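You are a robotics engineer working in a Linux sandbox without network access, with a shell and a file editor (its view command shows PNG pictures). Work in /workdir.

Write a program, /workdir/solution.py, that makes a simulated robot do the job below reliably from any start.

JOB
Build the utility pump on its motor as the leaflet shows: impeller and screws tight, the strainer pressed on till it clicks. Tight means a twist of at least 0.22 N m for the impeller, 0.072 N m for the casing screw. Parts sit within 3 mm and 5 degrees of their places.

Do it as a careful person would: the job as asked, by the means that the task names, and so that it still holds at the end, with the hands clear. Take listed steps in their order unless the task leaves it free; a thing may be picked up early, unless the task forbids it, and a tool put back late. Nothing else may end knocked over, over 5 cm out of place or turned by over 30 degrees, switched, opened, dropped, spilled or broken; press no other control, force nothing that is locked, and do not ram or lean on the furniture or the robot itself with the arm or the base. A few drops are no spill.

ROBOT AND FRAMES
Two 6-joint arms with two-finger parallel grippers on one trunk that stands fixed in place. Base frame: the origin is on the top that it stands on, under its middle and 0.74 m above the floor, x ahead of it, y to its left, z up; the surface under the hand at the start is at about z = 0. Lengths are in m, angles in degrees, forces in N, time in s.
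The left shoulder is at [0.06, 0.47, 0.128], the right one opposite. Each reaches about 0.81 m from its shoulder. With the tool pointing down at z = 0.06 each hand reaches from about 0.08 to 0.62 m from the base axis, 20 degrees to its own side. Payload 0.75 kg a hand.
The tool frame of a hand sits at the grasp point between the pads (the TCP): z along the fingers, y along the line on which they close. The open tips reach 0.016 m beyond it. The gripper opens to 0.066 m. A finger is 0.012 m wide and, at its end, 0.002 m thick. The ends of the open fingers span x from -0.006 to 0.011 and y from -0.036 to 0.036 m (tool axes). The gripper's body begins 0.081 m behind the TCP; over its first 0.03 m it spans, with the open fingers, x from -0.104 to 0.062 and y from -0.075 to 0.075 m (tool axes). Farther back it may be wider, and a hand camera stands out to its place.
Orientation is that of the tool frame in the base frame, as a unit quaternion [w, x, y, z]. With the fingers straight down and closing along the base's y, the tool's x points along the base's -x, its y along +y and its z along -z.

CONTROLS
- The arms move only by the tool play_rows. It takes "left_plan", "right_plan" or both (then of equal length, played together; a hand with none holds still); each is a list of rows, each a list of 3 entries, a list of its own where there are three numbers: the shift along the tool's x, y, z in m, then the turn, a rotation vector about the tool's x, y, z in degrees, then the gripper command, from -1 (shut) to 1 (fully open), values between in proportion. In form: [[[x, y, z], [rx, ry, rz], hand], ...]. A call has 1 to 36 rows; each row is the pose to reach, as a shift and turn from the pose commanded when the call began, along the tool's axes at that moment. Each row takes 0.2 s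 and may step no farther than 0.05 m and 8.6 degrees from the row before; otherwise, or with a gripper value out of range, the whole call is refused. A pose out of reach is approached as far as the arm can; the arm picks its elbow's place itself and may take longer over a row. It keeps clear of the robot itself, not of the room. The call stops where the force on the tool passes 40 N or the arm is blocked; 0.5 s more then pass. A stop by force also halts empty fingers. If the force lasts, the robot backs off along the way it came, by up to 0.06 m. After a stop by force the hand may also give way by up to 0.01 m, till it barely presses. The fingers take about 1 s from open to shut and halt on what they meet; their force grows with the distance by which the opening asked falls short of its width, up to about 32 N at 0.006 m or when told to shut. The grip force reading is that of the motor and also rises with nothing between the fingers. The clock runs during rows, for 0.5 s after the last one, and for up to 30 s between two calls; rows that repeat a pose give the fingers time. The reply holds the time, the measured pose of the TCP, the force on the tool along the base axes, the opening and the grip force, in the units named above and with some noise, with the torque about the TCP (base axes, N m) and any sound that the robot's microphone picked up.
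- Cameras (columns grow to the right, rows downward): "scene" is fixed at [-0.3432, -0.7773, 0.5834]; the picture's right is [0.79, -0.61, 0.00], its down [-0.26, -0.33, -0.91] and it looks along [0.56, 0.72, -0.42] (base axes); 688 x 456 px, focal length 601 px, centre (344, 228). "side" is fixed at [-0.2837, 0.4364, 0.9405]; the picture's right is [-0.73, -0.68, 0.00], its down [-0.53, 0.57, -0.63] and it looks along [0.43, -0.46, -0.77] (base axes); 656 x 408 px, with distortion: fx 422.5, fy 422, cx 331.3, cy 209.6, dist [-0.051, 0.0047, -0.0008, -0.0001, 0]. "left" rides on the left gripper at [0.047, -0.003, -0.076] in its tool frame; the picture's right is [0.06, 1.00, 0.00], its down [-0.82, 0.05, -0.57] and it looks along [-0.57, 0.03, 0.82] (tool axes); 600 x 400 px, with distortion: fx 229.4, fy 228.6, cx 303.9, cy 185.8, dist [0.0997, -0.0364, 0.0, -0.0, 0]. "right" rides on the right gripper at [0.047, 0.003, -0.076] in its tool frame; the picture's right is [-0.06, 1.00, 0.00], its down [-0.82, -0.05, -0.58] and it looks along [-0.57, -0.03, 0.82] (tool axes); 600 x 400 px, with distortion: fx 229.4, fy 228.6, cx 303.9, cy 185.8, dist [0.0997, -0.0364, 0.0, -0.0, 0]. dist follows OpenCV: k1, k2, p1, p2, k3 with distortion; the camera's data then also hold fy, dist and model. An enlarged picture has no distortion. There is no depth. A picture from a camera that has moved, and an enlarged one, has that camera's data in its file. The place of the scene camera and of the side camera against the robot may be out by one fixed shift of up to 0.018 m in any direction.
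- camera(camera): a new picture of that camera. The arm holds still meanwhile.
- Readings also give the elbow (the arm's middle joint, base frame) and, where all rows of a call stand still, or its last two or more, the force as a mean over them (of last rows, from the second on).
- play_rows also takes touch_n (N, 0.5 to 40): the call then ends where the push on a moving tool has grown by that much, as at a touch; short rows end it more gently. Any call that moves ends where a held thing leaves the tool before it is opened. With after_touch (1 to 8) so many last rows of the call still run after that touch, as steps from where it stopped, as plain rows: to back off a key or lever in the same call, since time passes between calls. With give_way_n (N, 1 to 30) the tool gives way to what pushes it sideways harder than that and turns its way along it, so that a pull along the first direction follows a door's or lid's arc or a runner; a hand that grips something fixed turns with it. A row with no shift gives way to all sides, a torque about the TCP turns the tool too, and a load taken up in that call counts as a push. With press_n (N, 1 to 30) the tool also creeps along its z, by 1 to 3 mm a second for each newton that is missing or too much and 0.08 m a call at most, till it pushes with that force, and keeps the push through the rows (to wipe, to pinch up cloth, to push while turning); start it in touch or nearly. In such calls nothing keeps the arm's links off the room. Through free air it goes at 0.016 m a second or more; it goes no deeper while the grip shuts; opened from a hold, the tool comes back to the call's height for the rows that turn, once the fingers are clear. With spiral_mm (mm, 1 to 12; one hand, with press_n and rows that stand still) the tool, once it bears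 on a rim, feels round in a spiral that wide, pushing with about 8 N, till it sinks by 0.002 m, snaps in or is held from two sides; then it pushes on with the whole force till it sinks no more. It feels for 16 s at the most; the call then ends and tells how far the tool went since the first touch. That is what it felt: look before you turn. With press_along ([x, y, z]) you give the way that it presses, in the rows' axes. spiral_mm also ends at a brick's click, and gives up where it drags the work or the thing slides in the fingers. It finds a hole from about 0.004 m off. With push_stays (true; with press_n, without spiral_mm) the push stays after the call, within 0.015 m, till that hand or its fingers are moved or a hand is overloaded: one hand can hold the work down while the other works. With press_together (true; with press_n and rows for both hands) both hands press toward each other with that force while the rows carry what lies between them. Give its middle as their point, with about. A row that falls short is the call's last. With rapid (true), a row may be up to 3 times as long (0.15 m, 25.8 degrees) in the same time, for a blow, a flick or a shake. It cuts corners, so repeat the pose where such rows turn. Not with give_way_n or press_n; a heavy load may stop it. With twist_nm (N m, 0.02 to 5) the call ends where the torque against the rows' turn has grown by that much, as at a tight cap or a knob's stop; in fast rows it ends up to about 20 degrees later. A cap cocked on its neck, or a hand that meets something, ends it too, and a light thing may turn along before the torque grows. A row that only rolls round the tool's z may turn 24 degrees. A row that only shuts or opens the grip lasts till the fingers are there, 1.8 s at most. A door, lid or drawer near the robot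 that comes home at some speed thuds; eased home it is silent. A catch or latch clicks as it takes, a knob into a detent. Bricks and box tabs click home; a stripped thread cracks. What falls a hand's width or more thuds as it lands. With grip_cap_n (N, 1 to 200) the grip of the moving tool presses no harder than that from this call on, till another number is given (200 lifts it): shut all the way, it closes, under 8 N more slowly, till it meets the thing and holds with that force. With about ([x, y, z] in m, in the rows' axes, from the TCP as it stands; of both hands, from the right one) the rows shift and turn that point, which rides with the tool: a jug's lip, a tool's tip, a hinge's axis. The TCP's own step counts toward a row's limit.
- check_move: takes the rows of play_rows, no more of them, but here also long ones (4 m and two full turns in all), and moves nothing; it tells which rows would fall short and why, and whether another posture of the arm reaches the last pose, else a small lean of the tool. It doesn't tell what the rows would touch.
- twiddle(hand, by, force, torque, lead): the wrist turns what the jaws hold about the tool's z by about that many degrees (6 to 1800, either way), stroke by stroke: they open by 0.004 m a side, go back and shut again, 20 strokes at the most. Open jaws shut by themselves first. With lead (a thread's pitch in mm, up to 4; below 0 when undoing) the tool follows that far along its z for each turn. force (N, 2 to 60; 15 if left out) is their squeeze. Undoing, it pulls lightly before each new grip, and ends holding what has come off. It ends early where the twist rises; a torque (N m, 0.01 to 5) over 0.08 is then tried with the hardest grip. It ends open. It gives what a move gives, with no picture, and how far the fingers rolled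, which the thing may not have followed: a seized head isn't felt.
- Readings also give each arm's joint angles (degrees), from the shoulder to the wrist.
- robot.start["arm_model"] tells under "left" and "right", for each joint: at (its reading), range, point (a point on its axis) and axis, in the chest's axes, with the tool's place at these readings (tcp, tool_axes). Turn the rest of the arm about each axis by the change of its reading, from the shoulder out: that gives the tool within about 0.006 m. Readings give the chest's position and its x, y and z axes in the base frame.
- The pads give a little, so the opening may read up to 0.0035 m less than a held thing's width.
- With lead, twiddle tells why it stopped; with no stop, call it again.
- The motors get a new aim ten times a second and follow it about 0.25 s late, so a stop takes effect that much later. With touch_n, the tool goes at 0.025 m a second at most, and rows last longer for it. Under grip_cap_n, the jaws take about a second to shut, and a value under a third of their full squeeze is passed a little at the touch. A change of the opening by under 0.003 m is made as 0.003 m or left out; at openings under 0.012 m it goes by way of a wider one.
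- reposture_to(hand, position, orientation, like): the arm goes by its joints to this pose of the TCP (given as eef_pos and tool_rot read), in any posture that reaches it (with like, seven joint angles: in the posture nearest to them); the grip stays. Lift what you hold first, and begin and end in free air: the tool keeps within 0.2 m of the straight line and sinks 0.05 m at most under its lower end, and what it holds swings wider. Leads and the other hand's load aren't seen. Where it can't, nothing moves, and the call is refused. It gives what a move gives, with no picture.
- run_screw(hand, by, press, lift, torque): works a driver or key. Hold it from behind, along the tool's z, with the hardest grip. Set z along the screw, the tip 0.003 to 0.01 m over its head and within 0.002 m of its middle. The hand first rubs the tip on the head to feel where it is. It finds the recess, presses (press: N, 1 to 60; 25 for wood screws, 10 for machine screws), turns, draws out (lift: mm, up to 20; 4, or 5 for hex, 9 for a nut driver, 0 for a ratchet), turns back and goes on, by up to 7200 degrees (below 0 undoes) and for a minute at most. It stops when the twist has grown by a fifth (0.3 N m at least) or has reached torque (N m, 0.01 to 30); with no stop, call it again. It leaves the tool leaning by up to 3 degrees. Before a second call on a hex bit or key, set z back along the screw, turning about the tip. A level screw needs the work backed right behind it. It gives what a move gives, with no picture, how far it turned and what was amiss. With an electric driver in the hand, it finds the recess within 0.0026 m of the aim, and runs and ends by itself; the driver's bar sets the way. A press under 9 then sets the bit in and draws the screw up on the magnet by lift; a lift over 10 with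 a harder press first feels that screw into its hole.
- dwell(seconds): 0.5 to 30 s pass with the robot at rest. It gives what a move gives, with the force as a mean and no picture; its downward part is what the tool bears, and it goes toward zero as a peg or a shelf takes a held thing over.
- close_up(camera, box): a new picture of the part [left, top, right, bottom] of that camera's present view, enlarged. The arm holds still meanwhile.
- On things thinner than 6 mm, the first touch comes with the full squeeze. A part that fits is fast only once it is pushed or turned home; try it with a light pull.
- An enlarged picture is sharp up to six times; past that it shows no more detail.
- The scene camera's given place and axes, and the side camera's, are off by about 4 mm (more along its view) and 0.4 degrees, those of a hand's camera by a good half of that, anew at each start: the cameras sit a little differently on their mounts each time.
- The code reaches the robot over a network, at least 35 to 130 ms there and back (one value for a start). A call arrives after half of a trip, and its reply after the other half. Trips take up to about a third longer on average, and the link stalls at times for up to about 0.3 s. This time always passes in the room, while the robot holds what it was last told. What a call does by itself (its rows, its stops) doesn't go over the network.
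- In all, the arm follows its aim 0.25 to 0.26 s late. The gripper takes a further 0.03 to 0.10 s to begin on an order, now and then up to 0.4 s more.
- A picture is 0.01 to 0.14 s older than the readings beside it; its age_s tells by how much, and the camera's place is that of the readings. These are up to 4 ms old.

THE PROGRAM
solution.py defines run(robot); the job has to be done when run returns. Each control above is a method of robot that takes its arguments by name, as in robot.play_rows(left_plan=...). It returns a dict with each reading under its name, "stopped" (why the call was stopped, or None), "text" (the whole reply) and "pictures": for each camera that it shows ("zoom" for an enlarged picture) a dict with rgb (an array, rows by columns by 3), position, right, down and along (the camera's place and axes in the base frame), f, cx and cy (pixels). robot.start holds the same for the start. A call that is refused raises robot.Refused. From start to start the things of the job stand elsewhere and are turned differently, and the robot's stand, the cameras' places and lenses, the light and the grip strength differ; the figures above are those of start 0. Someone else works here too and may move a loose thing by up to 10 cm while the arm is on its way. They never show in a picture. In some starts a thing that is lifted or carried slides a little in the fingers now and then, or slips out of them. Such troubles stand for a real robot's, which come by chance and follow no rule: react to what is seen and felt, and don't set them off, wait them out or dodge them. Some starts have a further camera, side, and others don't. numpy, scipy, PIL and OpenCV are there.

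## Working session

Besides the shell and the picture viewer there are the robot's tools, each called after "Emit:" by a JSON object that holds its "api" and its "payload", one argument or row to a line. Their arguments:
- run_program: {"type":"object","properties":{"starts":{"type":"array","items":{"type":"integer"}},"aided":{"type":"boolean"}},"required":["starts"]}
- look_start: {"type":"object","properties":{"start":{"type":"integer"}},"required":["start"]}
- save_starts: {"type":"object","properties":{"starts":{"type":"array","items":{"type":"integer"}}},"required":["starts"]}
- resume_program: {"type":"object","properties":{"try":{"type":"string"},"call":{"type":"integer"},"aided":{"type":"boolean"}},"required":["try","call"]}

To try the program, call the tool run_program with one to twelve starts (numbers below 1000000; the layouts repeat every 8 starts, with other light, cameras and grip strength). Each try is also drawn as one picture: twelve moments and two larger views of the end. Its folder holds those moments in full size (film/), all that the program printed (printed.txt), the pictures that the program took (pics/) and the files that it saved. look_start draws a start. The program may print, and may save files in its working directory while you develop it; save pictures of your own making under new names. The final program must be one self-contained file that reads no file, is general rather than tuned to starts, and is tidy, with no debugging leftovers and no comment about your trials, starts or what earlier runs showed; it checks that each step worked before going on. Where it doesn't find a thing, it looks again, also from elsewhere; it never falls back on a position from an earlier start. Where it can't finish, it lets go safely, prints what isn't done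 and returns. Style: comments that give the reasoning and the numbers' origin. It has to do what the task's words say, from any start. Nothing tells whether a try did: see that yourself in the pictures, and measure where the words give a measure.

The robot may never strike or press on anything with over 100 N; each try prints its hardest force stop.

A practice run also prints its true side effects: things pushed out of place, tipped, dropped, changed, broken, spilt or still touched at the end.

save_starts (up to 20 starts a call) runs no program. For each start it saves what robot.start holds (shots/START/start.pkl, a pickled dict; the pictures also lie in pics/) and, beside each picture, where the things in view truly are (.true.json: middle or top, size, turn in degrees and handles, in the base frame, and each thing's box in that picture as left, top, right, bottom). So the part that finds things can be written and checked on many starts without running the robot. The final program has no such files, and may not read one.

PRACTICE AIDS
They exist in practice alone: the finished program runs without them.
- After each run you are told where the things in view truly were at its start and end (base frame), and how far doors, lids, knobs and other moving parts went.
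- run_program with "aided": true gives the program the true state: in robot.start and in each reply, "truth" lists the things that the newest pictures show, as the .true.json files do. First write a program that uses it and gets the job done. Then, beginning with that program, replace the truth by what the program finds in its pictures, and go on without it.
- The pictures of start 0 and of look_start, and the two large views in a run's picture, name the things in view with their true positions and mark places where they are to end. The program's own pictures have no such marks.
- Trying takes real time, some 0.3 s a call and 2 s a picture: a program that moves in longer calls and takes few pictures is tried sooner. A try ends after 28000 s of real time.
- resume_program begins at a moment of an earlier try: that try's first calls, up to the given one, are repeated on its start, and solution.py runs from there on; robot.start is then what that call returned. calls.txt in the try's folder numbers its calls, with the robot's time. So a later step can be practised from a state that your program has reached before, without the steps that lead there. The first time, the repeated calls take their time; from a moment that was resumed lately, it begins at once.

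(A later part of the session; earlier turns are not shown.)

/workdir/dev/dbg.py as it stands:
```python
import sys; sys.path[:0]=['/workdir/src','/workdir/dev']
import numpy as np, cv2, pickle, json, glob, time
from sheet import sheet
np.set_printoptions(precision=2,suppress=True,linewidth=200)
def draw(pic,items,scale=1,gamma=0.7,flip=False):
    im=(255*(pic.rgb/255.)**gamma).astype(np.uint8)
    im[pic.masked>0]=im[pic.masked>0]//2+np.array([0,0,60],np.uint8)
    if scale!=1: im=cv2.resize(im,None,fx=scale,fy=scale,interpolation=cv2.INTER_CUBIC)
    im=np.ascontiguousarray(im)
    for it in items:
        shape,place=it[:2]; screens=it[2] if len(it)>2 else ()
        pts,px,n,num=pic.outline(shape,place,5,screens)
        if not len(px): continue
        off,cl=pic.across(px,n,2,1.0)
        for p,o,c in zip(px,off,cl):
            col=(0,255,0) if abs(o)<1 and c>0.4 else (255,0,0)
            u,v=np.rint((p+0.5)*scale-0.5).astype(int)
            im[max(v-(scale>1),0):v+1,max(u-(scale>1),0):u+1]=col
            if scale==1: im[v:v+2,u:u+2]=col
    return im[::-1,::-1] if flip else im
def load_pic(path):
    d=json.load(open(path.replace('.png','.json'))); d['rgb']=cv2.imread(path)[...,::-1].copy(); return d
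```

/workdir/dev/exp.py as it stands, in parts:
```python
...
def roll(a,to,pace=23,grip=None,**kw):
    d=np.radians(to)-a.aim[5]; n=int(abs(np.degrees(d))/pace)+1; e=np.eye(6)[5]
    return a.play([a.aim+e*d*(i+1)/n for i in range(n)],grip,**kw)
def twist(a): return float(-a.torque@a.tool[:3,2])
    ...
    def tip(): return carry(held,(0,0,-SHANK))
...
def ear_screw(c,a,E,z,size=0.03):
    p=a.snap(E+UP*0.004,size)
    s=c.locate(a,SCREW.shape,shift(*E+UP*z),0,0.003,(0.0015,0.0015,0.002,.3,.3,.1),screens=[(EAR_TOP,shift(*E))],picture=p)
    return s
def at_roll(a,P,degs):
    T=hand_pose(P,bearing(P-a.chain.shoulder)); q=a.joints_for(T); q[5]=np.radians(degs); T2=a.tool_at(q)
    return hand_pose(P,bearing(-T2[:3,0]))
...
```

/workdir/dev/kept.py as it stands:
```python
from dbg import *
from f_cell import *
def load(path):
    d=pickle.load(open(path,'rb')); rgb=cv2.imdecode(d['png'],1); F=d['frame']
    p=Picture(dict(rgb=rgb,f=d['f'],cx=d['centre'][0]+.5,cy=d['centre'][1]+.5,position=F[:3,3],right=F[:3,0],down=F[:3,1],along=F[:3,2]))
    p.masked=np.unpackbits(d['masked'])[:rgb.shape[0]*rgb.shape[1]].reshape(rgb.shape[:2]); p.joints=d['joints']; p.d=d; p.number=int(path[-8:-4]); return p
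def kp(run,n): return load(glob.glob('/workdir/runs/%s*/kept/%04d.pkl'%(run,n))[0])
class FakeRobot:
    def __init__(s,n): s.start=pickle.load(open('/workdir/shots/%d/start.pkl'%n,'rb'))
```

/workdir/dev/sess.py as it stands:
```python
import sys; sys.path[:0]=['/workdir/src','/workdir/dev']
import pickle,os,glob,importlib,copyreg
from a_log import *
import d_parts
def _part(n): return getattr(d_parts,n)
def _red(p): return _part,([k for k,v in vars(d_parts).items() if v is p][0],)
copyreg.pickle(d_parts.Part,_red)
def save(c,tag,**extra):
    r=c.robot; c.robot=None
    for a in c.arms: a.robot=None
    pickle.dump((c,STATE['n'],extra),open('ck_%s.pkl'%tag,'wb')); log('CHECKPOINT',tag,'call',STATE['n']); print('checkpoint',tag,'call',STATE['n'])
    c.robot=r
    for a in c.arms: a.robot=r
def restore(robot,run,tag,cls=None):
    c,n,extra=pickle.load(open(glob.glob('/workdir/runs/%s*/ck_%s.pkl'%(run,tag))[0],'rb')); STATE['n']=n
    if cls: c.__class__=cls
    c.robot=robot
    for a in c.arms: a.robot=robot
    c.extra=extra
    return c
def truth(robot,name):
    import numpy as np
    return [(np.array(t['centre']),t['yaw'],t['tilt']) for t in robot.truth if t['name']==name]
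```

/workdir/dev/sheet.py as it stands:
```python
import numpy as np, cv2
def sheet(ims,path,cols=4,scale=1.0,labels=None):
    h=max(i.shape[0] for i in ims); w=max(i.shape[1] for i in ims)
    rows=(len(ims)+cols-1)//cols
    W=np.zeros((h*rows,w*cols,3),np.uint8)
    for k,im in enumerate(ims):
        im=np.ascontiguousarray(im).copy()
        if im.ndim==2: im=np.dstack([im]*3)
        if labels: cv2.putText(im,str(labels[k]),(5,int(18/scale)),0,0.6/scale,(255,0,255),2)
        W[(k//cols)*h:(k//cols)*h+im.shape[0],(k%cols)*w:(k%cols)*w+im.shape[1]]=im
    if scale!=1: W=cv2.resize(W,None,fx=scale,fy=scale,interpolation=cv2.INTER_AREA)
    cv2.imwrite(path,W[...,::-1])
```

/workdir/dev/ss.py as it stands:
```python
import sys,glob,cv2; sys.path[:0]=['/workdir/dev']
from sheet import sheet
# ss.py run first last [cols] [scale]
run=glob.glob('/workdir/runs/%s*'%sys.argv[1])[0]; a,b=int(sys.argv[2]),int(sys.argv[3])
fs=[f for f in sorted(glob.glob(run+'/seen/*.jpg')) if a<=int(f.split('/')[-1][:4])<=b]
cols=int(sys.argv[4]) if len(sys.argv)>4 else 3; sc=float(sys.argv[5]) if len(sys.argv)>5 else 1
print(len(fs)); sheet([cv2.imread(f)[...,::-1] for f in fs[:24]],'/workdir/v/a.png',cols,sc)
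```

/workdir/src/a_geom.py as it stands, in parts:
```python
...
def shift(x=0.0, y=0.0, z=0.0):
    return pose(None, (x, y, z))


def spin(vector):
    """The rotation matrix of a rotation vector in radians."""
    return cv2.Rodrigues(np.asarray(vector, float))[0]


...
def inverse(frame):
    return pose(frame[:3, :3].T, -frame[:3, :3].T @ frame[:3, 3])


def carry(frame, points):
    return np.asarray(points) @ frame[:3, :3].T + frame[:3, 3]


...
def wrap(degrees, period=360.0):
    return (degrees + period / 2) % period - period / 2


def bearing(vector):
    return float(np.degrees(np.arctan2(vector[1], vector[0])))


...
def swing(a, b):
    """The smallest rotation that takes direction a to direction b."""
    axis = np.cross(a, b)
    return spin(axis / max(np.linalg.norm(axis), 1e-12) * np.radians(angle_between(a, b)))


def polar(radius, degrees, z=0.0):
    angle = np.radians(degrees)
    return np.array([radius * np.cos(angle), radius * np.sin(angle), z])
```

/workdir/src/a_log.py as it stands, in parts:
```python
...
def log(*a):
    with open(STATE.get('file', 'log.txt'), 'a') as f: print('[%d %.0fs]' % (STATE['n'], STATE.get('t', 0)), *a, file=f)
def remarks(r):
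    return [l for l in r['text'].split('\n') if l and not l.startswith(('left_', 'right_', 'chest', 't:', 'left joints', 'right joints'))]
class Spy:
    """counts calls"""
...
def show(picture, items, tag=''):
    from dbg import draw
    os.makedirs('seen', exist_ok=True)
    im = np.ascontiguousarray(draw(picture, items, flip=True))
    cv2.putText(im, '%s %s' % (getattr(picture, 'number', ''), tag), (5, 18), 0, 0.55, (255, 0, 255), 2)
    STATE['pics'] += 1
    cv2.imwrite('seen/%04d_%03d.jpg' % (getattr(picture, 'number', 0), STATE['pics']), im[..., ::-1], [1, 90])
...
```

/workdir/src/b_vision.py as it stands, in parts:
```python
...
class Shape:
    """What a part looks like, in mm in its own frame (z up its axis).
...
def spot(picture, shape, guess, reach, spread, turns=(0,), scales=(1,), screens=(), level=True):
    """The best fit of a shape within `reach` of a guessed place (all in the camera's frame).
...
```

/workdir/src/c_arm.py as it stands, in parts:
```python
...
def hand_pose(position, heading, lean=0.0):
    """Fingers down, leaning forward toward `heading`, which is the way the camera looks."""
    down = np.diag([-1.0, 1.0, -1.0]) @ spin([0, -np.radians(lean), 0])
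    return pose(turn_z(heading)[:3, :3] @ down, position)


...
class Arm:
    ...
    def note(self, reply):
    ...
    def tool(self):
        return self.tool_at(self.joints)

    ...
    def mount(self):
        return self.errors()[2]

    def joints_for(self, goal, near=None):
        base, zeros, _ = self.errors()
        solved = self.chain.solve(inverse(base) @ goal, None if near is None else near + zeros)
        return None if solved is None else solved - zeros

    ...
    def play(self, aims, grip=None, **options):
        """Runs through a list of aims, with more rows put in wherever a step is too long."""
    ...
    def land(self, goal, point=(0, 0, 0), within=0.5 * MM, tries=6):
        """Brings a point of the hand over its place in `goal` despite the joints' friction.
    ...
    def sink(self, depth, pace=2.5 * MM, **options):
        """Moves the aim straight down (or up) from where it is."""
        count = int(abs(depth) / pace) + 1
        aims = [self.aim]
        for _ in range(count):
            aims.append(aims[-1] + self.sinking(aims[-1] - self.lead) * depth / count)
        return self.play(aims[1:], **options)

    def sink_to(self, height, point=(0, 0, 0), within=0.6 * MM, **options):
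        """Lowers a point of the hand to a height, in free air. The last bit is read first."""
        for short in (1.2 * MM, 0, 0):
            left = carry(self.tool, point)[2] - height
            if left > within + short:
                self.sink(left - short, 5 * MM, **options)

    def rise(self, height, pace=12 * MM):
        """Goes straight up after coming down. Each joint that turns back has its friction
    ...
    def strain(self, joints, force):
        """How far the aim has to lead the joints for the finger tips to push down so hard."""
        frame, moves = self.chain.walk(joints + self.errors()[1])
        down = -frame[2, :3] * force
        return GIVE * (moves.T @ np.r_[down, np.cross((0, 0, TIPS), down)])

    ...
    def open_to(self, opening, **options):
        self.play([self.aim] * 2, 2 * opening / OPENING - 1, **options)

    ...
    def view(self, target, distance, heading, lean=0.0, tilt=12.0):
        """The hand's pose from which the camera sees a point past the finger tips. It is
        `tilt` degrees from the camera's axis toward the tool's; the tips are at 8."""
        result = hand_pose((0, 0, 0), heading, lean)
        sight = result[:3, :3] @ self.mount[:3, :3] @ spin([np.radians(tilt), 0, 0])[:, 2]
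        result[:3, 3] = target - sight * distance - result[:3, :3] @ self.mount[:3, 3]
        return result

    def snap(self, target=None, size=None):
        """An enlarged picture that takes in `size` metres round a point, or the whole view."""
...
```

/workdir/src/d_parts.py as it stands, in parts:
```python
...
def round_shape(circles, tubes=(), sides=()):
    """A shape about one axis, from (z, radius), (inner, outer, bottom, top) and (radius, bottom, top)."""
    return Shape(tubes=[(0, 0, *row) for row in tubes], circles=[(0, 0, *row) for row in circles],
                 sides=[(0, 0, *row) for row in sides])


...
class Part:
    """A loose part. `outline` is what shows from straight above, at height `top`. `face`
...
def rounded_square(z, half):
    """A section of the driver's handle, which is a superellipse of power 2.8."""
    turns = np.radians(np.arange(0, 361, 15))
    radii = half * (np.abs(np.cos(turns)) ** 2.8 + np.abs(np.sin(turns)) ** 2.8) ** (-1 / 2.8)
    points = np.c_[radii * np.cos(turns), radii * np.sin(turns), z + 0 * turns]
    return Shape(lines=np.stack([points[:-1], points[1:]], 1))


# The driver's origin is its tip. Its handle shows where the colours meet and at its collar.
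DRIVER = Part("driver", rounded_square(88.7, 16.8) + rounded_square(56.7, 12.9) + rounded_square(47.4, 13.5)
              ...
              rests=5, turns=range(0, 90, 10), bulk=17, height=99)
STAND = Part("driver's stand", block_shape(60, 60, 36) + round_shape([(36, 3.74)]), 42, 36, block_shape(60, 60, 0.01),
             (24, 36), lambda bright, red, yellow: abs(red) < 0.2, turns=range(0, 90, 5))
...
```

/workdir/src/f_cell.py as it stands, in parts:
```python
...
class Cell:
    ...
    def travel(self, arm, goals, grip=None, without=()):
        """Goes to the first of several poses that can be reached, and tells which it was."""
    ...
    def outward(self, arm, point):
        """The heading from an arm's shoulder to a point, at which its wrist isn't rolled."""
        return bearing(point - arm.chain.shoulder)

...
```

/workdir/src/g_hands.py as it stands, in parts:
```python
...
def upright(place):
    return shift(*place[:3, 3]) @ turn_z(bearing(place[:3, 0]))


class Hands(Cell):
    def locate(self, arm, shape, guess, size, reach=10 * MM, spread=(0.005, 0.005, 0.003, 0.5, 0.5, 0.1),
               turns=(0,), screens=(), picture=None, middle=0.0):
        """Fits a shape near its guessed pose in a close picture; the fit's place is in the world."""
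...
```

View /workdir/v/a.png

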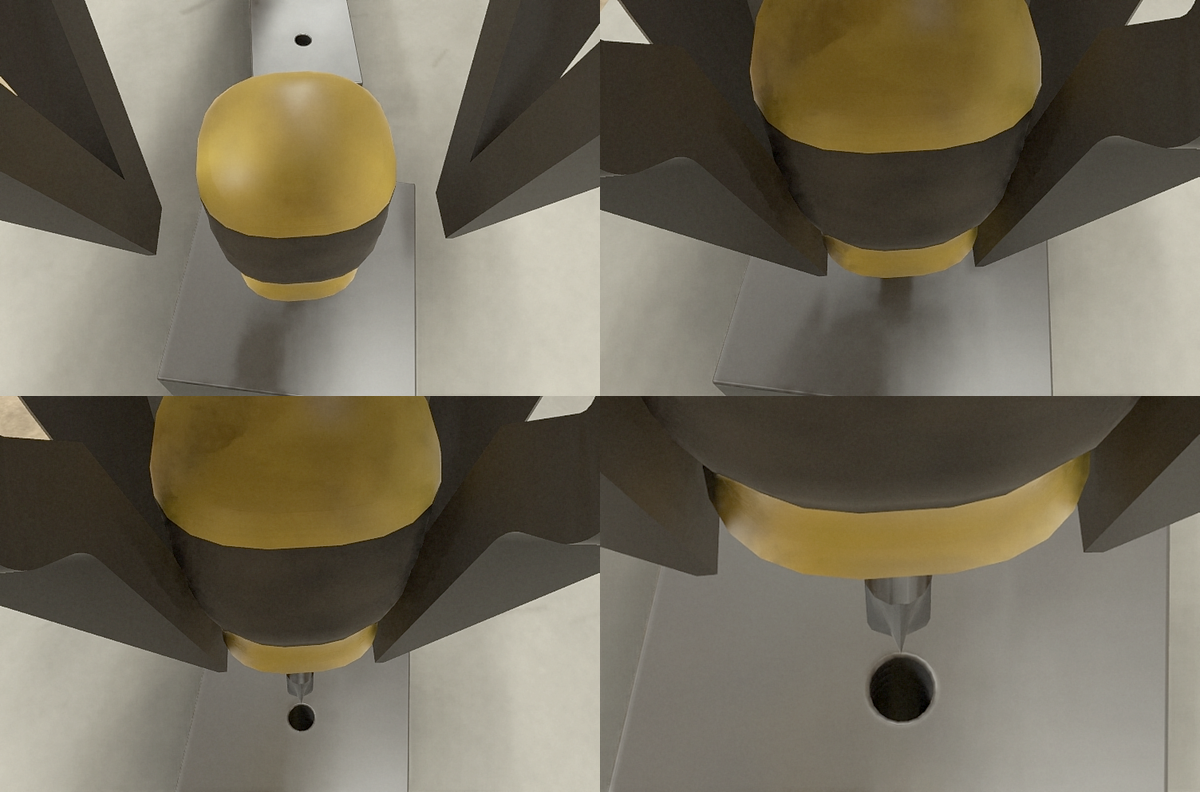

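```bash
cd /workdir; cat > dev/t22.py <<'EOF'
import sys; sys.path[:0]=['/workdir/src','/workdir/dev']
from kept import *
ims=[]
for n in (440,446,452,458,464,467):
    p=kp('033',n); p.masked[:]=0; ims.append(draw(p,[])[::-1,::-1])
sheet(ims,'/workdir/v/a.png',3,0.9)
EOF
python3 dev/t22.py; python3 - <<'EOF'
import json,glob
for f in glob.glob('/workdir/shots/15/*side*.true.json')+glob.glob('/workdir/shots/15/pics/*side*.true.json'):
    for t in json.load(open(f)) if isinstance(json.load(open(f)),list) else json.load(open(f)).get('things',[]):
        if 'driver' in t['name'] or 'screw' in t['name'] or 'strainer' in t['name']: print(t)
EOF
```

```text
{'name': 'casing screw', 'centre': [0.017, -0.115, 0.029], 'size': [0.009, 0.009, 0.049], 'yaw': -76.0, 'tilt': 0, 'foot_top_z': [0.004, 0.053], 'box': [292, 279, 297, 288]}
{'name': 'casing screw', 'centre': [0.037, -0.193, 0.029], 'size': [0.009, 0.009, 0.049], 'yaw': -76.0, 'tilt': 0, 'foot_top_z': [0.004, 0.053], 'box': [314, 299, 317, 308]}
{'name': 'inlet strainer', 'centre': [0.228, -0.396, 0.012], 'size': [0.052, 0.052, 0.024], 'yaw': -61.0, 'tilt': 0, 'foot_top_z': [0.0, 0.024], 'box': [415, 330, 438, 355]}
{'name': 'stubby screwdriver', 'centre': [0.05, -0.284, 0.054], 'size': [0.095, 0.036, 0.033], 'yaw': 83.0, 'tilt': 83, 'foot_top_z': [0.005, 0.104], 'handles': [[0.05, -0.287, 0.08]], 'box': [330, 314, 344, 334]}
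{'name': 'driver holder', 'centre': [0.052, -0.287, 0.018], 'size': [0.06, 0.06, 0.036], 'yaw': -87.0, 'tilt': 0, 'foot_top_z': [0.0, 0.036], 'box': [322, 323, 354, 354]}
```

View /workdir/v/a.png

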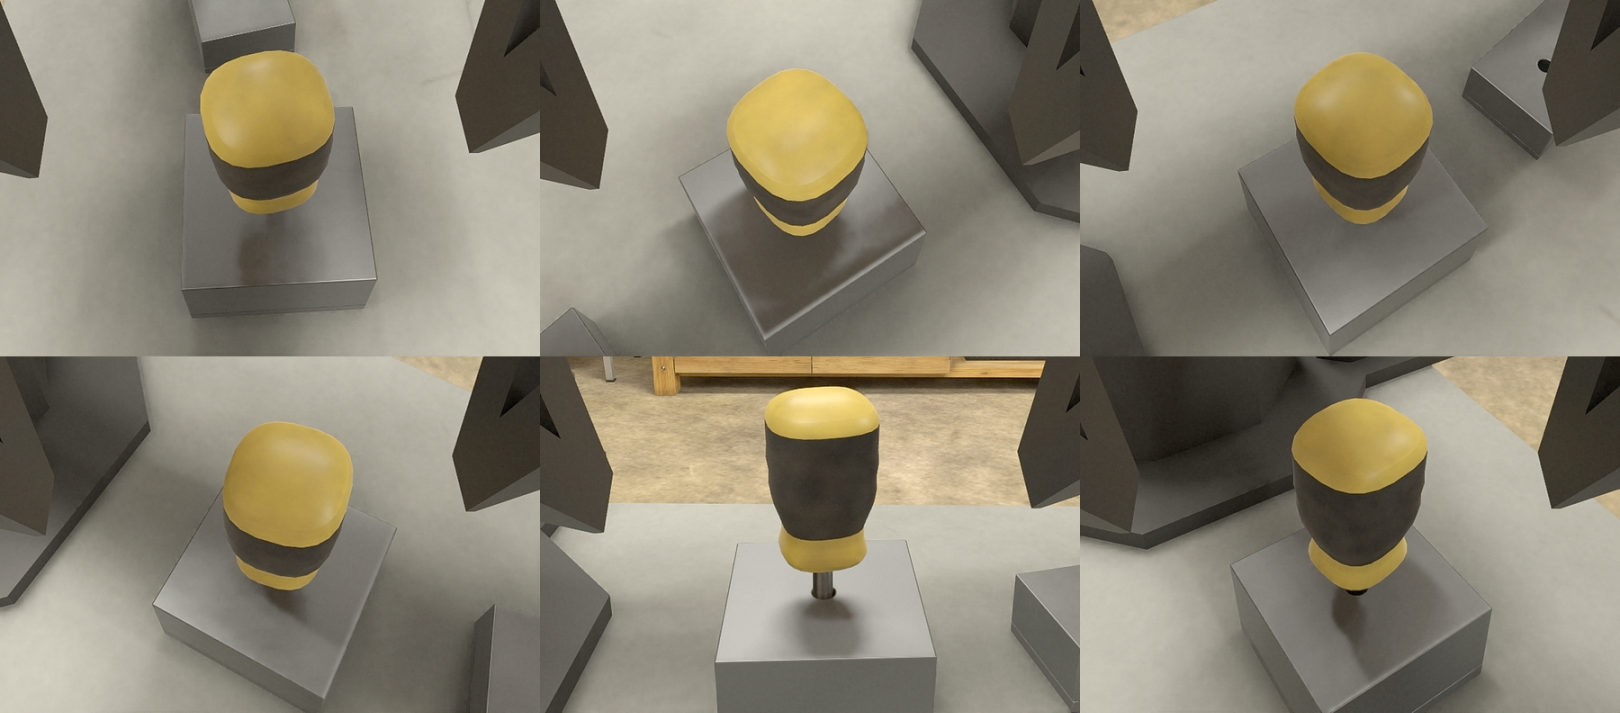

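```bash
cd /workdir; cat > dev/t22.py <<'EOF'
import sys; sys.path[:0]=['/workdir/src','/workdir/dev']
from kept import *
ims=[]
for r,n,(u,v) in (('034',460,(300,215)),('034',462,(302,220)),('034',464,(302,222)),('034',454,(300,215)),('035',478,(300,85)),('036',492,(268,75))):
    p=kp(r,n); p.masked[:]=0; im=draw(p,[])[::-1,::-1][v-70:v+70,u-60:u+60]; ims.append(cv2.resize(im,None,fx=4,fy=4,interpolation=cv2.INTER_CUBIC)); print(p.f)
sheet(ims,'/workdir/v/a.png',3,1)
EOF
python3 dev/t22.py
```

```text
1371.4
1384.3
1371.4
1384.3
1386.7
1386.7
```

View /workdir/v/a.png

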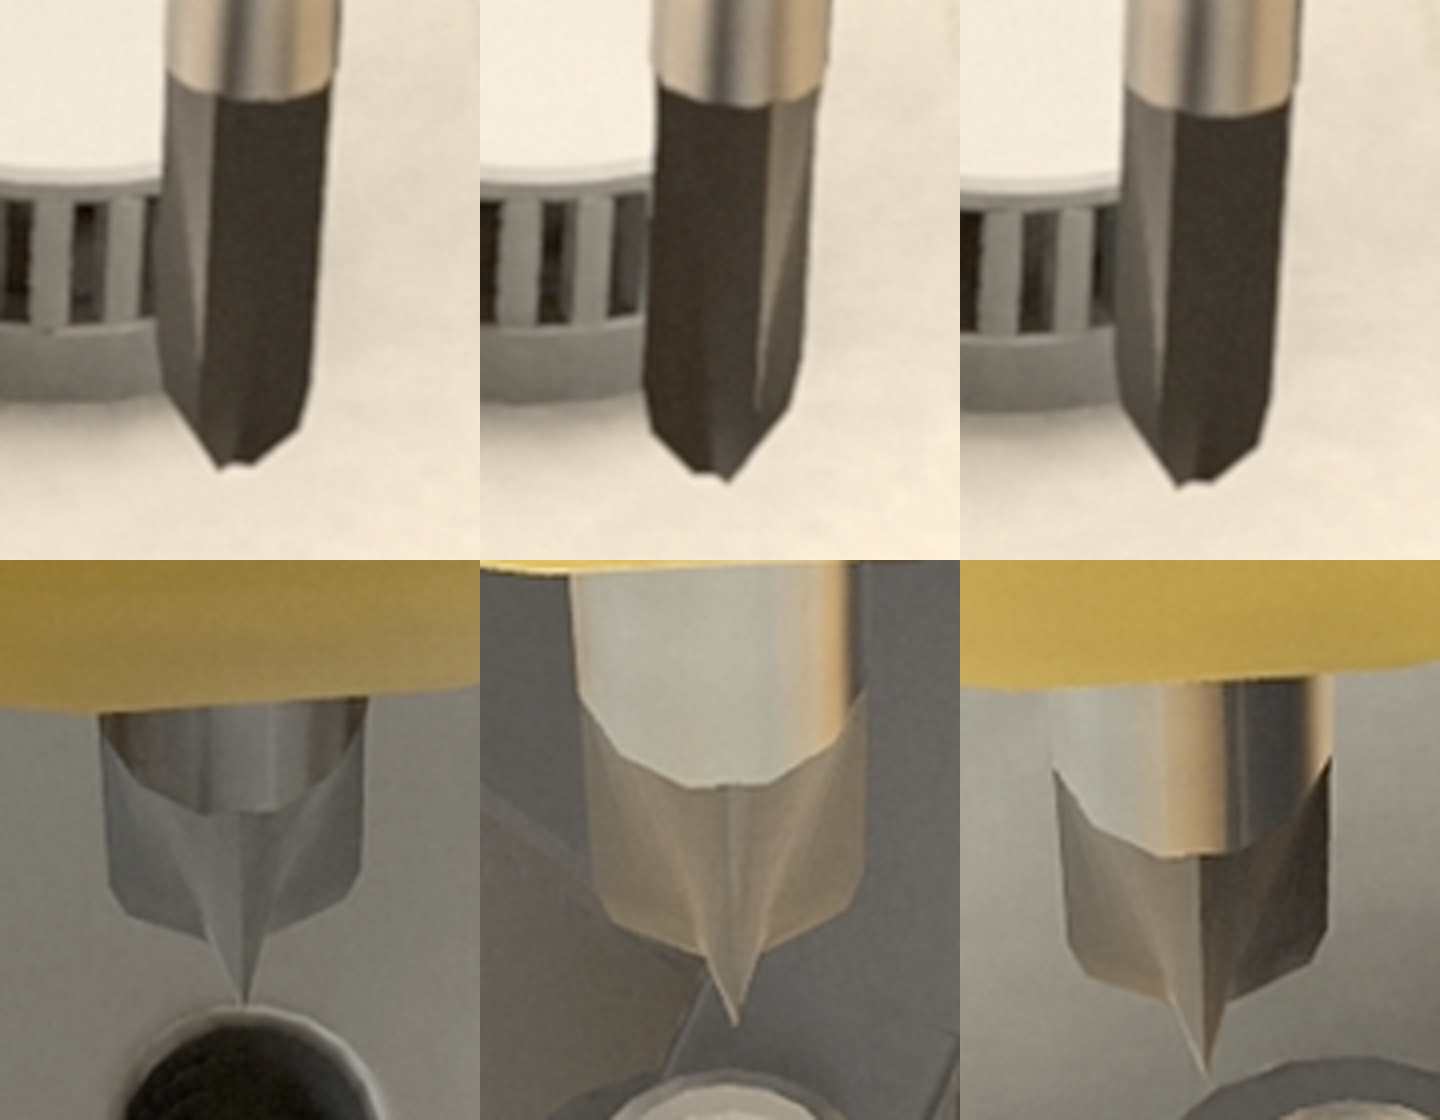

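```bash
cd /workdir; python3 - <<'EOF'
import re
s=open('src/d_parts.py').read()
old=s[s.index("# The driver's origin is its tip."):s.index('STAND = Part(')]
new='''# The driver's origin is its tip. Its handle shows where the colours meet and at its collar,
# its bit as a four-pointed star whose blades lie square to the handle's flats.
STAR = [polar(0.95 if corner % 2 else 2.6, 45 * corner, 1.6) for corner in range(9)]
DRIVER = Part("driver", rounded_square(88.7, 16.8) + rounded_square(56.7, 12.9) + rounded_square(47.4, 13.5)
              + Shape(lines=list(zip(STAR, STAR[1:])))
              + round_shape([(15, 3)], [(0, 15.8, 67, 88.7), (0, 13, 88.7, 96), (0, 11.8, 44, 67), (0, 13.3, 46.5, 48.5),
                                        (0, 2.9, 12, 44)], [(3, 4, 42)]),
              17, 90, rounded_square(0, 17), (8, 96), lambda bright, red, yellow: yellow > 0.45,
              rests=5, turns=range(0, 90, 10), bulk=17, height=99)
'''
open('src/d_parts.py','w').write(s.replace(old,new))
EOF
cat >> dev/exp.py <<'EOF'
def see_driver(c,a,held,tag=''):
    p=a.snap(carry(a.tool@held,(0,0,0.045)),0.06); p.masked[:]=0
    s=spot(p,DRIVER.shape,inverse(a.mount)@held,0.005,(0.003,0.002,0.004,3,2,4),scales=(0.96,0.98,1,1.02),level=False)
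    show(p,[(DRIVER.shape,s.place)],tag+' %.2f'%s.score); hh=a.mount@s.place
    log(tag,'held %.2f'%s.score,hh[:3,3]*1000,np.degrees(hh[:2,2]),'%.1f'%bearing(hh[:3,0]),'open',a.opening); return hh
EOF
cat > solution.py <<'EOF'
import sys; sys.path[:0]=['/workdir/src','/workdir/dev']
from exp import *
def run(robot):
    robot=Spy(robot); c=restore(robot,'029','inall'); L,R=c.arms; a=R
    for x in c.arms: x.note(robot.start)
    D=shift(0.046,-0.286,0.005); c.places[DRIVER]=D; S=c.places[STAND]=shift(0.046,-0.286,0); out=c.outward(a,D[:3,3])
    for H in (0.086,0.076,0.081):
        log('=====',H)
        c.travel(a,[a.view(D[:3,3]+UP*0.06,0.2,out,10,12)],grip=1,without=(DRIVER,STAND))
        seen=c.locate(a,DRIVER.shape,upright(D),0.1,0.02,(0.003,0.003,0.001,1.5,1.5,6),range(0,90,10),middle=0.06); D=seen.place; log(D[:3,3]*1000,D[:3,2],bearing(D[:3,0]))
        S=c.locate(a,STAND.shape,shift(*D[:2,3]),0.1,0.006,(0.003,0.003,0.001,.3,.3,4),range(0,90,5),screens=[(DRIVER.shape,D)],picture=seen.picture).place; log('stand',S[:3,3]*1000)
        h=out+wrap(bearing(D[:3,0])-out,90)
        def grip(D,up):
            T=hand_pose((0,0,0),h); T[:3,:3]=swing(UP,D[:3,2])@T[:3,:3]; T[:3,3]=carry(D,(0,0,H+up)); return T
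        c.travel(a,[grip(D,0.05)],grip=0.7,without=(DRIVER,STAND))
        a.land(grip(D,0.025),within=0.001)
        seen=c.locate(a,DRIVER.shape,D,0.08,0.006,(0.002,0.002,0.001,1,1,3),middle=0.07); D=seen.place; log(D[:3,3]*1000,D[:3,2],bearing(D[:3,0]))
        a.land(grip(D,0.008),within=0.0005); g=grip(D,0); a.sink_to(g[2,3]); log('at grasp',gap(g,a.tool)[:3]*1000,a.force)
        a.open_to(0,grip_cap_n=200); log('shut',a.opening,a.reply[a.name+'_gripper_force'],gap(g,a.tool)[:3]*1000,a.force)
        held=inverse(a.tool)@D; g=a.tool
        held=see_driver(c,a,held,'shut')
        a.rise(0.015,0.004); a.sink(-0.035,0.004); log('lifted',(a.tool-g)[:3,3]@g[:3,:3]*1000,a.force)
        held=see_driver(c,a,held,'lifted'); r0=np.degrees(a.aim[5])
        for r in (140,-140,140,r0): roll(a,r)
        held=see_driver(c,a,held,'rolled')
        if H==0.081: save(c,'driver',held=held,S=S); return
        def above(P,z):
            T=hand_pose((0,0,0),h); T[:3,3]=P+UP*z-T[:3,:3]@held[:3,3]; return T
        P=carry(S,(0.012,0,0.036)); a.land(above(P,0.006),held[:3,3],0.001)
        for force in (5,10,15):
            q=a.joints_for(above(P,0)); goal=q+a.lead+a.strain(q,force); a.play([a.aim+(goal-a.aim)*min(1,(i+1)/3) for i in range(8)])
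            log('pressed',force,(carry(a.tool,held[:3,3])-P)*1000,a.force); held=see_driver(c,a,held,'press%d'%force)
        a.rise(0.035); held=see_driver(c,a,held,'after')
        P=carry(S,(0,0,0.036)); a.land(above(P,0.015),held[:3,3],0.001)
        e=c.locate(a,round_shape([(0,3.74)]),shift(*P),0.04,0.006,(0.003,0.003,0.0001,.3,.3,.1),screens=[(DRIVER.shape,a.tool@held)]); P=e.place[:3,3]
        a.land(above(P,0.008),held[:3,3],0.0007); a.sink_to(0.007,held[:3,3]); log('in',(carry(a.tool,held[:3,3])-P)*1000,a.force); see_driver(c,a,held,'in')
        D=a.tool@held; D[2,3]=0.005; a.open_to(0.055); a.rise(0.05)
EOF
```

```text
(no output)
```

Emit:
{"api": "resume_program", "payload": {
  "try": "029_start15",
  "call": 437,
  "aided": true
}}

```text
start 15: the program ran to its end; ended at 683 s after 101 calls; force stops 1, the hardest at 41 N; side effects: up driver is still touched; picture: runs/037_start15/film.png
truly, at the start (base frame, m): seal seat middle [0.036, 0.229, 0.005], turned -107.0 degrees; shaft seal middle [-0.038, 0.166, 0.006], turned -94.0 degrees; casing gasket middle [0.231, 0.377, 0.016], turned -128.0 degrees; volute casing middle [0.281, -0.207, 0.025], turned -89.0 degrees; impeller middle [0.257, 0.225, 0.006], turned -76.0 degrees; casing screw middle [0.017, -0.115, 0.029], turned -76.0 degrees; casing screw middle [0.037, -0.193, 0.029], turned -76.0 degrees; inlet strainer middle [0.228, -0.396, 0.012], turned -61.0 degrees; leaflet middle [0.476, 0.14, 0.133], turned -79.0 degrees; gasket rest middle [0.231, 0.377, 0.007], turned -128.0 degrees; stubby screwdriver middle [0.05, -0.284, 0.054], turned 83.0 degrees; driver holder middle [0.052, -0.287, 0.018], turned -87.0 degrees
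truly, at the end (base frame, m): casing gasket middle [0.176, 0.03, 0.102], turned -165.0 degrees; volute casing middle [0.184, 0.018, 0.129], turned -91.0 degrees; casing screw middle [0.142, -0.019, 0.124], turned -83.0 degrees; inlet strainer middle [0.228, -0.396, 0.012], turned -61.0 degrees; stubby screwdriver middle [0.052, -0.287, 0.111], turned 108.0 degrees; driver holder middle [0.052, -0.289, 0.018], turned -87.0 degrees; screw holder middle [0.027, -0.154, 0.012], turned -76.0 degrees; gasket rest middle [0.231, 0.377, 0.007], turned -128.0 degrees; leaflet middle [0.476, 0.14, 0.133], turned -79.0 degrees
checkpoint driver call 538
```

```bash
cd /workdir; grep -v calibration runs/037_start15/log.txt | grep -v "  locate" | cut -c1-200; python3 dev/ss.py 037 437 600 6 0.45
```

```text
[437 0s] ===== 0.086
[440 552s] [  47.73 -285.36    5.34] [-0.03 -0.01  1.  ] 12.18141856301965
[440 552s] stand [  47.54 -284.83   -1.14]
[443 556s]   land [0.26 0.65 6.74] 1.80 [ 0.05 -1.65 -0.25  1.19 -0.22  0.4 ]
[444 558s]   land [-0.4   0.17 -0.21] 0.17 [ 0.2   0.11 -0.03  1.14 -0.42  0.26]
[445 558s] [  47.55 -284.69    5.05] [-0.04 -0.01  1.  ] 14.56836482959304
[446 560s]   land [ 0.2  -0.36 -0.24] 0.40 [ 0.2   0.11 -0.03  1.14 -0.42  0.26]
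[448 561s] at grasp [0.21 0.92 0.2 ] [0.7 1.2 4.7]
[449 563s] shut 0.0333 32.5 [0.46 0.72 1.06] [-0.15  0.31  3.5 ]
[450 563s] shut held 0.44 [-0.7  -0.16 84.21] [0.26 0.05] -91.4 open 0.0333
[452 567s] lifted [  2.96  -0.97 -51.01] [ 1.2 -0.1 -6.9]
[453 567s] lifted held 0.47 [ 0.6  -0.44 83.08] [-0.85  0.22] -89.9 open 0.0333
[458 578s] rolled held 0.48 [ 0.66 -0.45 82.99] [-0.85  0.21] -89.9 open 0.0333
[459 580s]   land [-0.23  0.53 -0.72] 0.22 [ 0.2   0.11 -0.03  1.14 -0.42  0.26]
[460 582s] pressed 5 [-1.06 -0.13  0.89] [ 0.93  0.07 14.59]
[461 582s] press5 held 0.48 [ 1.31 -0.38 83.05] [-1.35  0.17] -90.0 open 0.0333
[462 584s] pressed 10 [-1.11 -0.33  0.82] [-1.01 -1.85 17.17]
[463 584s] press10 held 0.47 [ 1.46 -0.37 83.05] [-1.46  0.16] -90.0 open 0.0333
[464 587s] pressed 15 [-1.15 -0.51  0.81] [-0.94 -5.39 20.13]
[465 587s] press15 held 0.47 [ 1.54 -0.36 83.04] [-1.52  0.15] -90.0 open 0.0333
[467 589s] after held 0.47 [ 1.55 -0.41 83.02] [-1.52  0.19] -90.1 open 0.0333
[468 591s]   land [-0.63 -0.27 -0.5 ] 0.27 [ 0.2   0.11 -0.03  1.14 -0.42  0.26]
[470 593s]   land [-0.35 -0.24 -0.79] 0.12 [ 0.2   0.11 -0.03  1.14 -0.42  0.26]
[472 596s] play_rows ['stops so far: 1, the hardest at 41 N', 'stopped in row 3 (right hand): the force on the tool passed its limit at 41 N (the readings are from after the stop); the commanded pose 
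[472 596s] STOPPED stopped in row 3 (right hand): the force on the tool passed its limit at 41 N (the readings are from after the stop); the commanded pose is now the measured one [ 0.24  2.52  2.29  
[473 597s] play_rows ['stops so far: 1, the hardest at 41 N']
[473 597s] in [ -1.34   6.39 -15.73] [-0.4 -5.5 20.5]
[474 597s] in held 0.18 [ 0.87 -0.53 75.06] [-0.66  0.44] -90.1 open 0.0326
[475 599s] play_rows ['stops so far: 1, the hardest at 41 N']
[476 601s] play_rows ['stops so far: 1, the hardest at 41 N']
[476 601s] ===== 0.076
[478 602s] play_rows ['stops so far: 1, the hardest at 41 N']
[479 602s] [  49.24 -287.17    4.89] [ 0.   -0.02  1.  ] 105.64564254620198
[479 602s] stand [  47.23 -285.93   -1.11]
[481 604s] play_rows ['stops so far: 1, the hardest at 41 N']
[482 606s] play_rows ['stops so far: 1, the hardest at 41 N']
[482 606s]   land [-3.91  3.2   3.72] 1.37 [ 0.2   0.11 -0.03  1.14 -0.42  0.26]
[483 608s] play_rows ['stops so far: 1, the hardest at 41 N']
[483 608s]   land [0.37 0.78 0.43] 0.47 [ 0.11  0.26  0.61  0.07 -0.45  0.03]
[484 608s] [  47.65 -285.87    4.58] [ 0.02 -0.02  1.  ] 106.80214644728515
[485 610s] play_rows ['stops so far: 1, the hardest at 41 N']
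[485 610s]   land [0.54 0.65 0.37] 0.27 [ 0.11  0.26  0.61  0.07 -0.45  0.03]
[486 612s] play_rows ['stops so far: 1, the hardest at 41 N']
[486 612s]   land [ 0.09 -0.59  0.05] 0.24 [ 0.38  0.22  0.68 -0.1  -0.46  0.44]
[487 613s] play_rows ['stops so far: 1, the hardest at 41 N']
[487 613s]   land [-0.51  0.42  0.35] 0.22 [ 0.32  0.27  0.65 -0.02 -0.53  0.47]
[488 615s] play_rows ['stops so far: 1, the hardest at 41 N']
[488 615s]   land [-0.2  -0.09 -0.45] 0.11 [ 0.28  0.27  0.7  -0.07 -0.53  0.56]
[489 616s] play_rows ['stops so far: 1, the hardest at 41 N']
[490 617s] play_rows ['stops so far: 1, the hardest at 41 N']
[490 617s] at grasp [ 0.08  0.13 -0.31] [ 2.1 -0.7  4.3]
[491 618s] play_rows ['stops so far: 1, the hardest at 41 N']
[491 618s] shut 0.0322 33.3 [0.75 0.55 1.09] [0.08 3.26 4.22]
[492 618s] shut held 0.45 [-2.41  1.24 73.79] [ 1.35 -1.11] 177.5 open 0.0322
[493 620s] play_rows ['stops so far: 1, the hardest at 41 N']
[494 623s] play_rows ['stops so far: 1, the hardest at 41 N']
[494 623s] lifted [  1.39   1.12 -50.15] [ 0.7 -0.4 -6.1]
[495 623s] lifted held 0.44 [-4.68  0.54 73.62] [ 3.26 -0.55] 177.8 open 0.0322
[496 625s] play_rows ['stops so far: 1, the hardest at 41 N']
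[497 628s] play_rows ['stops so far: 1, the hardest at 41 N']
[498 631s] play_rows ['stops so far: 1, the hardest at 41 N']
[499 633s] play_rows ['stops so far: 1, the hardest at 41 N']
[500 633s] rolled held 0.44 [-4.55  0.67 73.66] [ 3.19 -0.6 ] 177.8 open 0.0322
[501 635s] play_rows ['stops so far: 1, the hardest at 41 N']
[501 635s]   land [-0.43 -0.76 -0.42] 0.59 [ 0.28  0.27  0.7  -0.07 -0.53  0.56]
[502 638s] play_rows ['stops so far: 1, the hardest at 41 N']
[502 638s] pressed 5 [-0.1  -1.08  0.79] [ 1.54 -1.67 14.41]
[503 638s] press5 held 0.46 [-4.2   0.84 73.69] [ 2.89 -0.77] 177.7 open 0.0322
[504 640s] play_rows ['stops so far: 1, the hardest at 41 N']
[504 640s] pressed 10 [-0.18 -0.95  0.76] [-1.01 -2.72 17.68]
[505 640s] press10 held 0.47 [-3.93  0.96 73.7 ] [ 2.65 -0.86] 177.7 open 0.0322
[506 642s] play_rows ['stops so far: 1, the hardest at 41 N']
[506 642s] pressed 15 [-0.35 -0.34  0.96] [ 1.12 -2.77 20.88]
[507 642s] press15 held 0.48 [-3.31  1.07 73.69] [ 2.14 -0.95] 177.7 open 0.0322
[508 644s] play_rows ['stops so far: 1, the hardest at 41 N']
[509 644s] after held 0.48 [-3.47  0.77 73.68] [ 2.27 -0.75] 177.7 open 0.0322
[510 646s] play_rows ['stops so far: 1, the hardest at 41 N']
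[510 646s]   land [-0.14 -0.23 -1.17] 0.50 [ 0.28  0.27  0.7  -0.07 -0.53  0.56]
[512 648s] play_rows ['stops so far: 1, the hardest at 41 N']
[512 648s]   land [ 0.58 -0.15 -1.06] 0.31 [ 0.28  0.27  0.7  -0.07 -0.53  0.56]
[513 650s] play_rows ['stops so far: 1, the hardest at 41 N']
[514 651s] play_rows ['stops so far: 1, the hardest at 41 N']
[514 651s] in [ -0.13  -0.64 -25.24] [0.8 1.3 2.9]
[515 651s] in held 0.44 [-3.47  0.89 73.7 ] [ 2.26 -0.83] 177.8 open 0.0322
[516 653s] play_rows ['stops so far: 1, the hardest at 41 N']
[517 655s] play_rows ['stops so far: 1, the hardest at 41 N']
[517 655s] ===== 0.081
[519 657s] play_rows ['stops so far: 1, the hardest at 41 N']
[520 657s] [  48.45 -285.2     4.93] [ 0.01 -0.04  1.  ] 106.43376200224567
[520 657s] stand [  47.3  -285.73   -1.29]
[522 659s] play_rows ['stops so far: 1, the hardest at 41 N']
[523 661s] play_rows ['stops so far: 1, the hardest at 41 N']
[523 661s]   land [ 0.53 -0.08 -0.34] 0.17 [ 0.28  0.27  0.7  -0.07 -0.53  0.56]
[524 661s] [  46.96 -286.18    4.94] [ 0.02 -0.02  1.  ] 107.26076225049098
[525 663s] play_rows ['stops so far: 1, the hardest at 41 N']
[525 663s]   land [-0.04  0.73 -0.29] 0.41 [ 0.28  0.27  0.7  -0.07 -0.53  0.56]
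[526 664s] play_rows ['stops so far: 1, the hardest at 41 N']
[526 664s]   land [ 0.02 -0.05  0.71] 0.20 [ 0.21  0.16  0.73 -0.01 -0.44  0.23]
[527 665s] play_rows ['stops so far: 1, the hardest at 41 N']
[528 666s] play_rows ['stops so far: 1, the hardest at 41 N']
[528 666s] at grasp [0.58 0.15 0.53] [0.4 2.7 2.9]
[529 668s] play_rows ['stops so far: 1, the hardest at 41 N']
[529 668s] shut 0.0328 32.7 [0.91 0.21 0.93] [ 0.37 -0.23  4.19]
[530 668s] shut held 0.43 [-2.52  0.91 79.29] [ 1.1 -0.8] 179.1 open 0.0328
[531 670s] play_rows ['stops so far: 1, the hardest at 41 N']
[532 672s] play_rows ['stops so far: 1, the hardest at 41 N']
[532 672s] lifted [  0.99   1.21 -49.55] [ 2.4  0.3 -7.3]
[533 672s] lifted held 0.48 [-3.59  0.64 79.16] [ 1.95 -0.57] 179.3 open 0.0328
[534 674s] play_rows ['stops so far: 1, the hardest at 41 N']
[535 677s] play_rows ['stops so far: 1, the hardest at 41 N']
[536 680s] play_rows ['stops so far: 1, the hardest at 41 N']
[537 683s] play_rows ['stops so far: 1, the hardest at 41 N']
[538 683s] rolled held 0.48 [-0.93 -0.26 74.1 ] [-0.1   0.07] 179.9 open 0.0322
[538 683s] CHECKPOINT driver call 538
30
```

View /workdir/v/a.png

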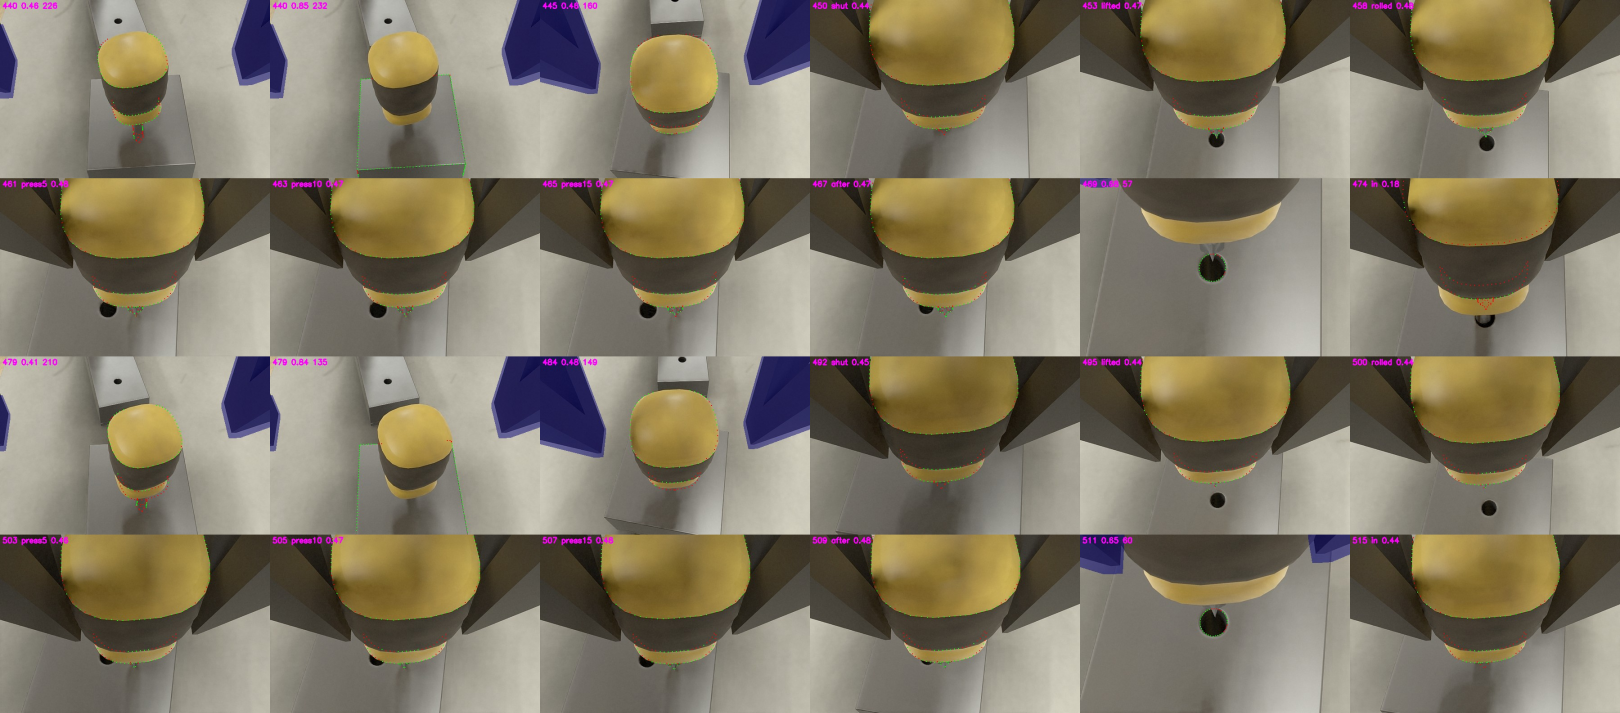

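```bash
cd /workdir
sed -i "s/'chest', 't:',/'chest', 't:', 'stops so far',/" src/a_log.py
cat > solution.py <<'EOF'
import sys; sys.path[:0]=['/workdir/src','/workdir/dev']
from exp import *
def screws(robot):
    log('truth',[(np.round(p*1000,1).tolist(),y,t) for p,y,t in truth(robot,'casing screw') if p[1]<0])
def run(robot):
    robot=Spy(robot); c=restore(robot,'037','driver'); L,R=c.arms; a=R; held=c.extra['held']
    for x in c.arms: x.note(robot.start)
    held=see_driver(c,a,held); c.loads[a.name]=(DRIVER,held); c.places.pop(DRIVER,None)
    E=np.array([135.6,-18.41,139.34])*MM; out=c.outward(a,E); top=0.0103
    def above(z,r=0,lean=0):
        T=at_roll(a,E+UP*0.08,r); T[:3,:3]=spin(np.cross(polar(1,out),UP)*np.radians(lean))@T[:3,:3]; T[:3,3]=E+UP*z-T[:3,:3]@held[:3,3]; return T
    def where(tag):
        tip=carry(a.tool,held[:3,3]); log(tag,(tip-E)*1000,a.force,'twist %.2f'%twist(a),'roll %.1f'%np.degrees(a.joints[5]))
        p=L.snap(E+UP*0.01,0.02); show(p,[],tag); screws(robot)
    c.travel(a,[above(0.04)])
    c.travel(L,[L.view(E+UP*0.01,d,c.outward(L,E),l,17) for d in (0.2,0.22) for l in (45,40,35)],grip=1)
    a.land(above(0.025),held[:3,3],0.0015); held=see_driver(c,a,held)
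    s=ear_screw(c,a,E,0.0062,0.04); E=s.place[:3,3]-UP*0.0062; log('E',E*1000)
    a.land(above(top+0.003,90),held[:3,3],0.0004); held=see_driver(c,a,held); where('over')
    save(c,'over2',held=held,E=E)
    q=a.joints_for(above(top-0.002,90)); goal=q+a.lead+a.strain(q,3)
    a.play([a.aim+(goal-a.aim)*min(1,(i+1)/4) for i in range(6)]); where('pressed')
    for r in (70,50,30,10,-30,-90):
        roll(a,r); a.play([a.aim]); where('rolled')
    held=see_driver(c,a,held)
    a.rise(0.015); where('risen')
EOF
```

```text
(no output)
```

Emit:
{"api": "resume_program", "payload": {
  "try": "037_start15",
  "call": 538,
  "aided": true
}}

```text
start 15: the program ran to its end; ended at 725 s after 42 calls; force stops 1, the hardest at 42 N; side effects: none; picture: runs/038_start15/film.png
truly, at the start (base frame, m): seal seat middle [0.036, 0.229, 0.005], turned -107.0 degrees; shaft seal middle [-0.038, 0.166, 0.006], turned -94.0 degrees; casing gasket middle [0.231, 0.377, 0.016], turned -128.0 degrees; volute casing middle [0.281, -0.207, 0.025], turned -89.0 degrees; impeller middle [0.257, 0.225, 0.006], turned -76.0 degrees; casing screw middle [0.017, -0.115, 0.029], turned -76.0 degrees; casing screw middle [0.037, -0.193, 0.029], turned -76.0 degrees; inlet strainer middle [0.228, -0.396, 0.012], turned -61.0 degrees; leaflet middle [0.476, 0.14, 0.133], turned -79.0 degrees; gasket rest middle [0.231, 0.377, 0.007], turned -128.0 degrees; stubby screwdriver middle [0.05, -0.284, 0.054], turned 83.0 degrees; driver holder middle [0.052, -0.287, 0.018], turned -87.0 degrees
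truly, at the end (base frame, m): casing gasket middle [0.176, 0.03, 0.102], turned -165.0 degrees; volute casing middle [0.184, 0.018, 0.129], turned -91.0 degrees; impeller middle [0.176, 0.03, 0.127], turned 148.0 degrees; casing screw middle [0.142, 0.079, 0.124], turned -87.0 degrees; casing screw middle [0.142, -0.019, 0.124], turned -83.0 degrees; inlet strainer middle [0.228, -0.396, 0.012], turned -61.0 degrees; screw holder middle [0.027, -0.154, 0.012], turned -76.0 degrees; stubby screwdriver middle [0.057, -0.303, 0.045], turned -78.0 degrees; driver holder middle [0.052, -0.287, 0.018], turned -87.0 degrees; leaflet middle [0.476, 0.14, 0.133], turned -79.0 degrees; gasket rest middle [0.231, 0.377, 0.007], turned -128.0 degrees
checkpoint over2 call 557
```

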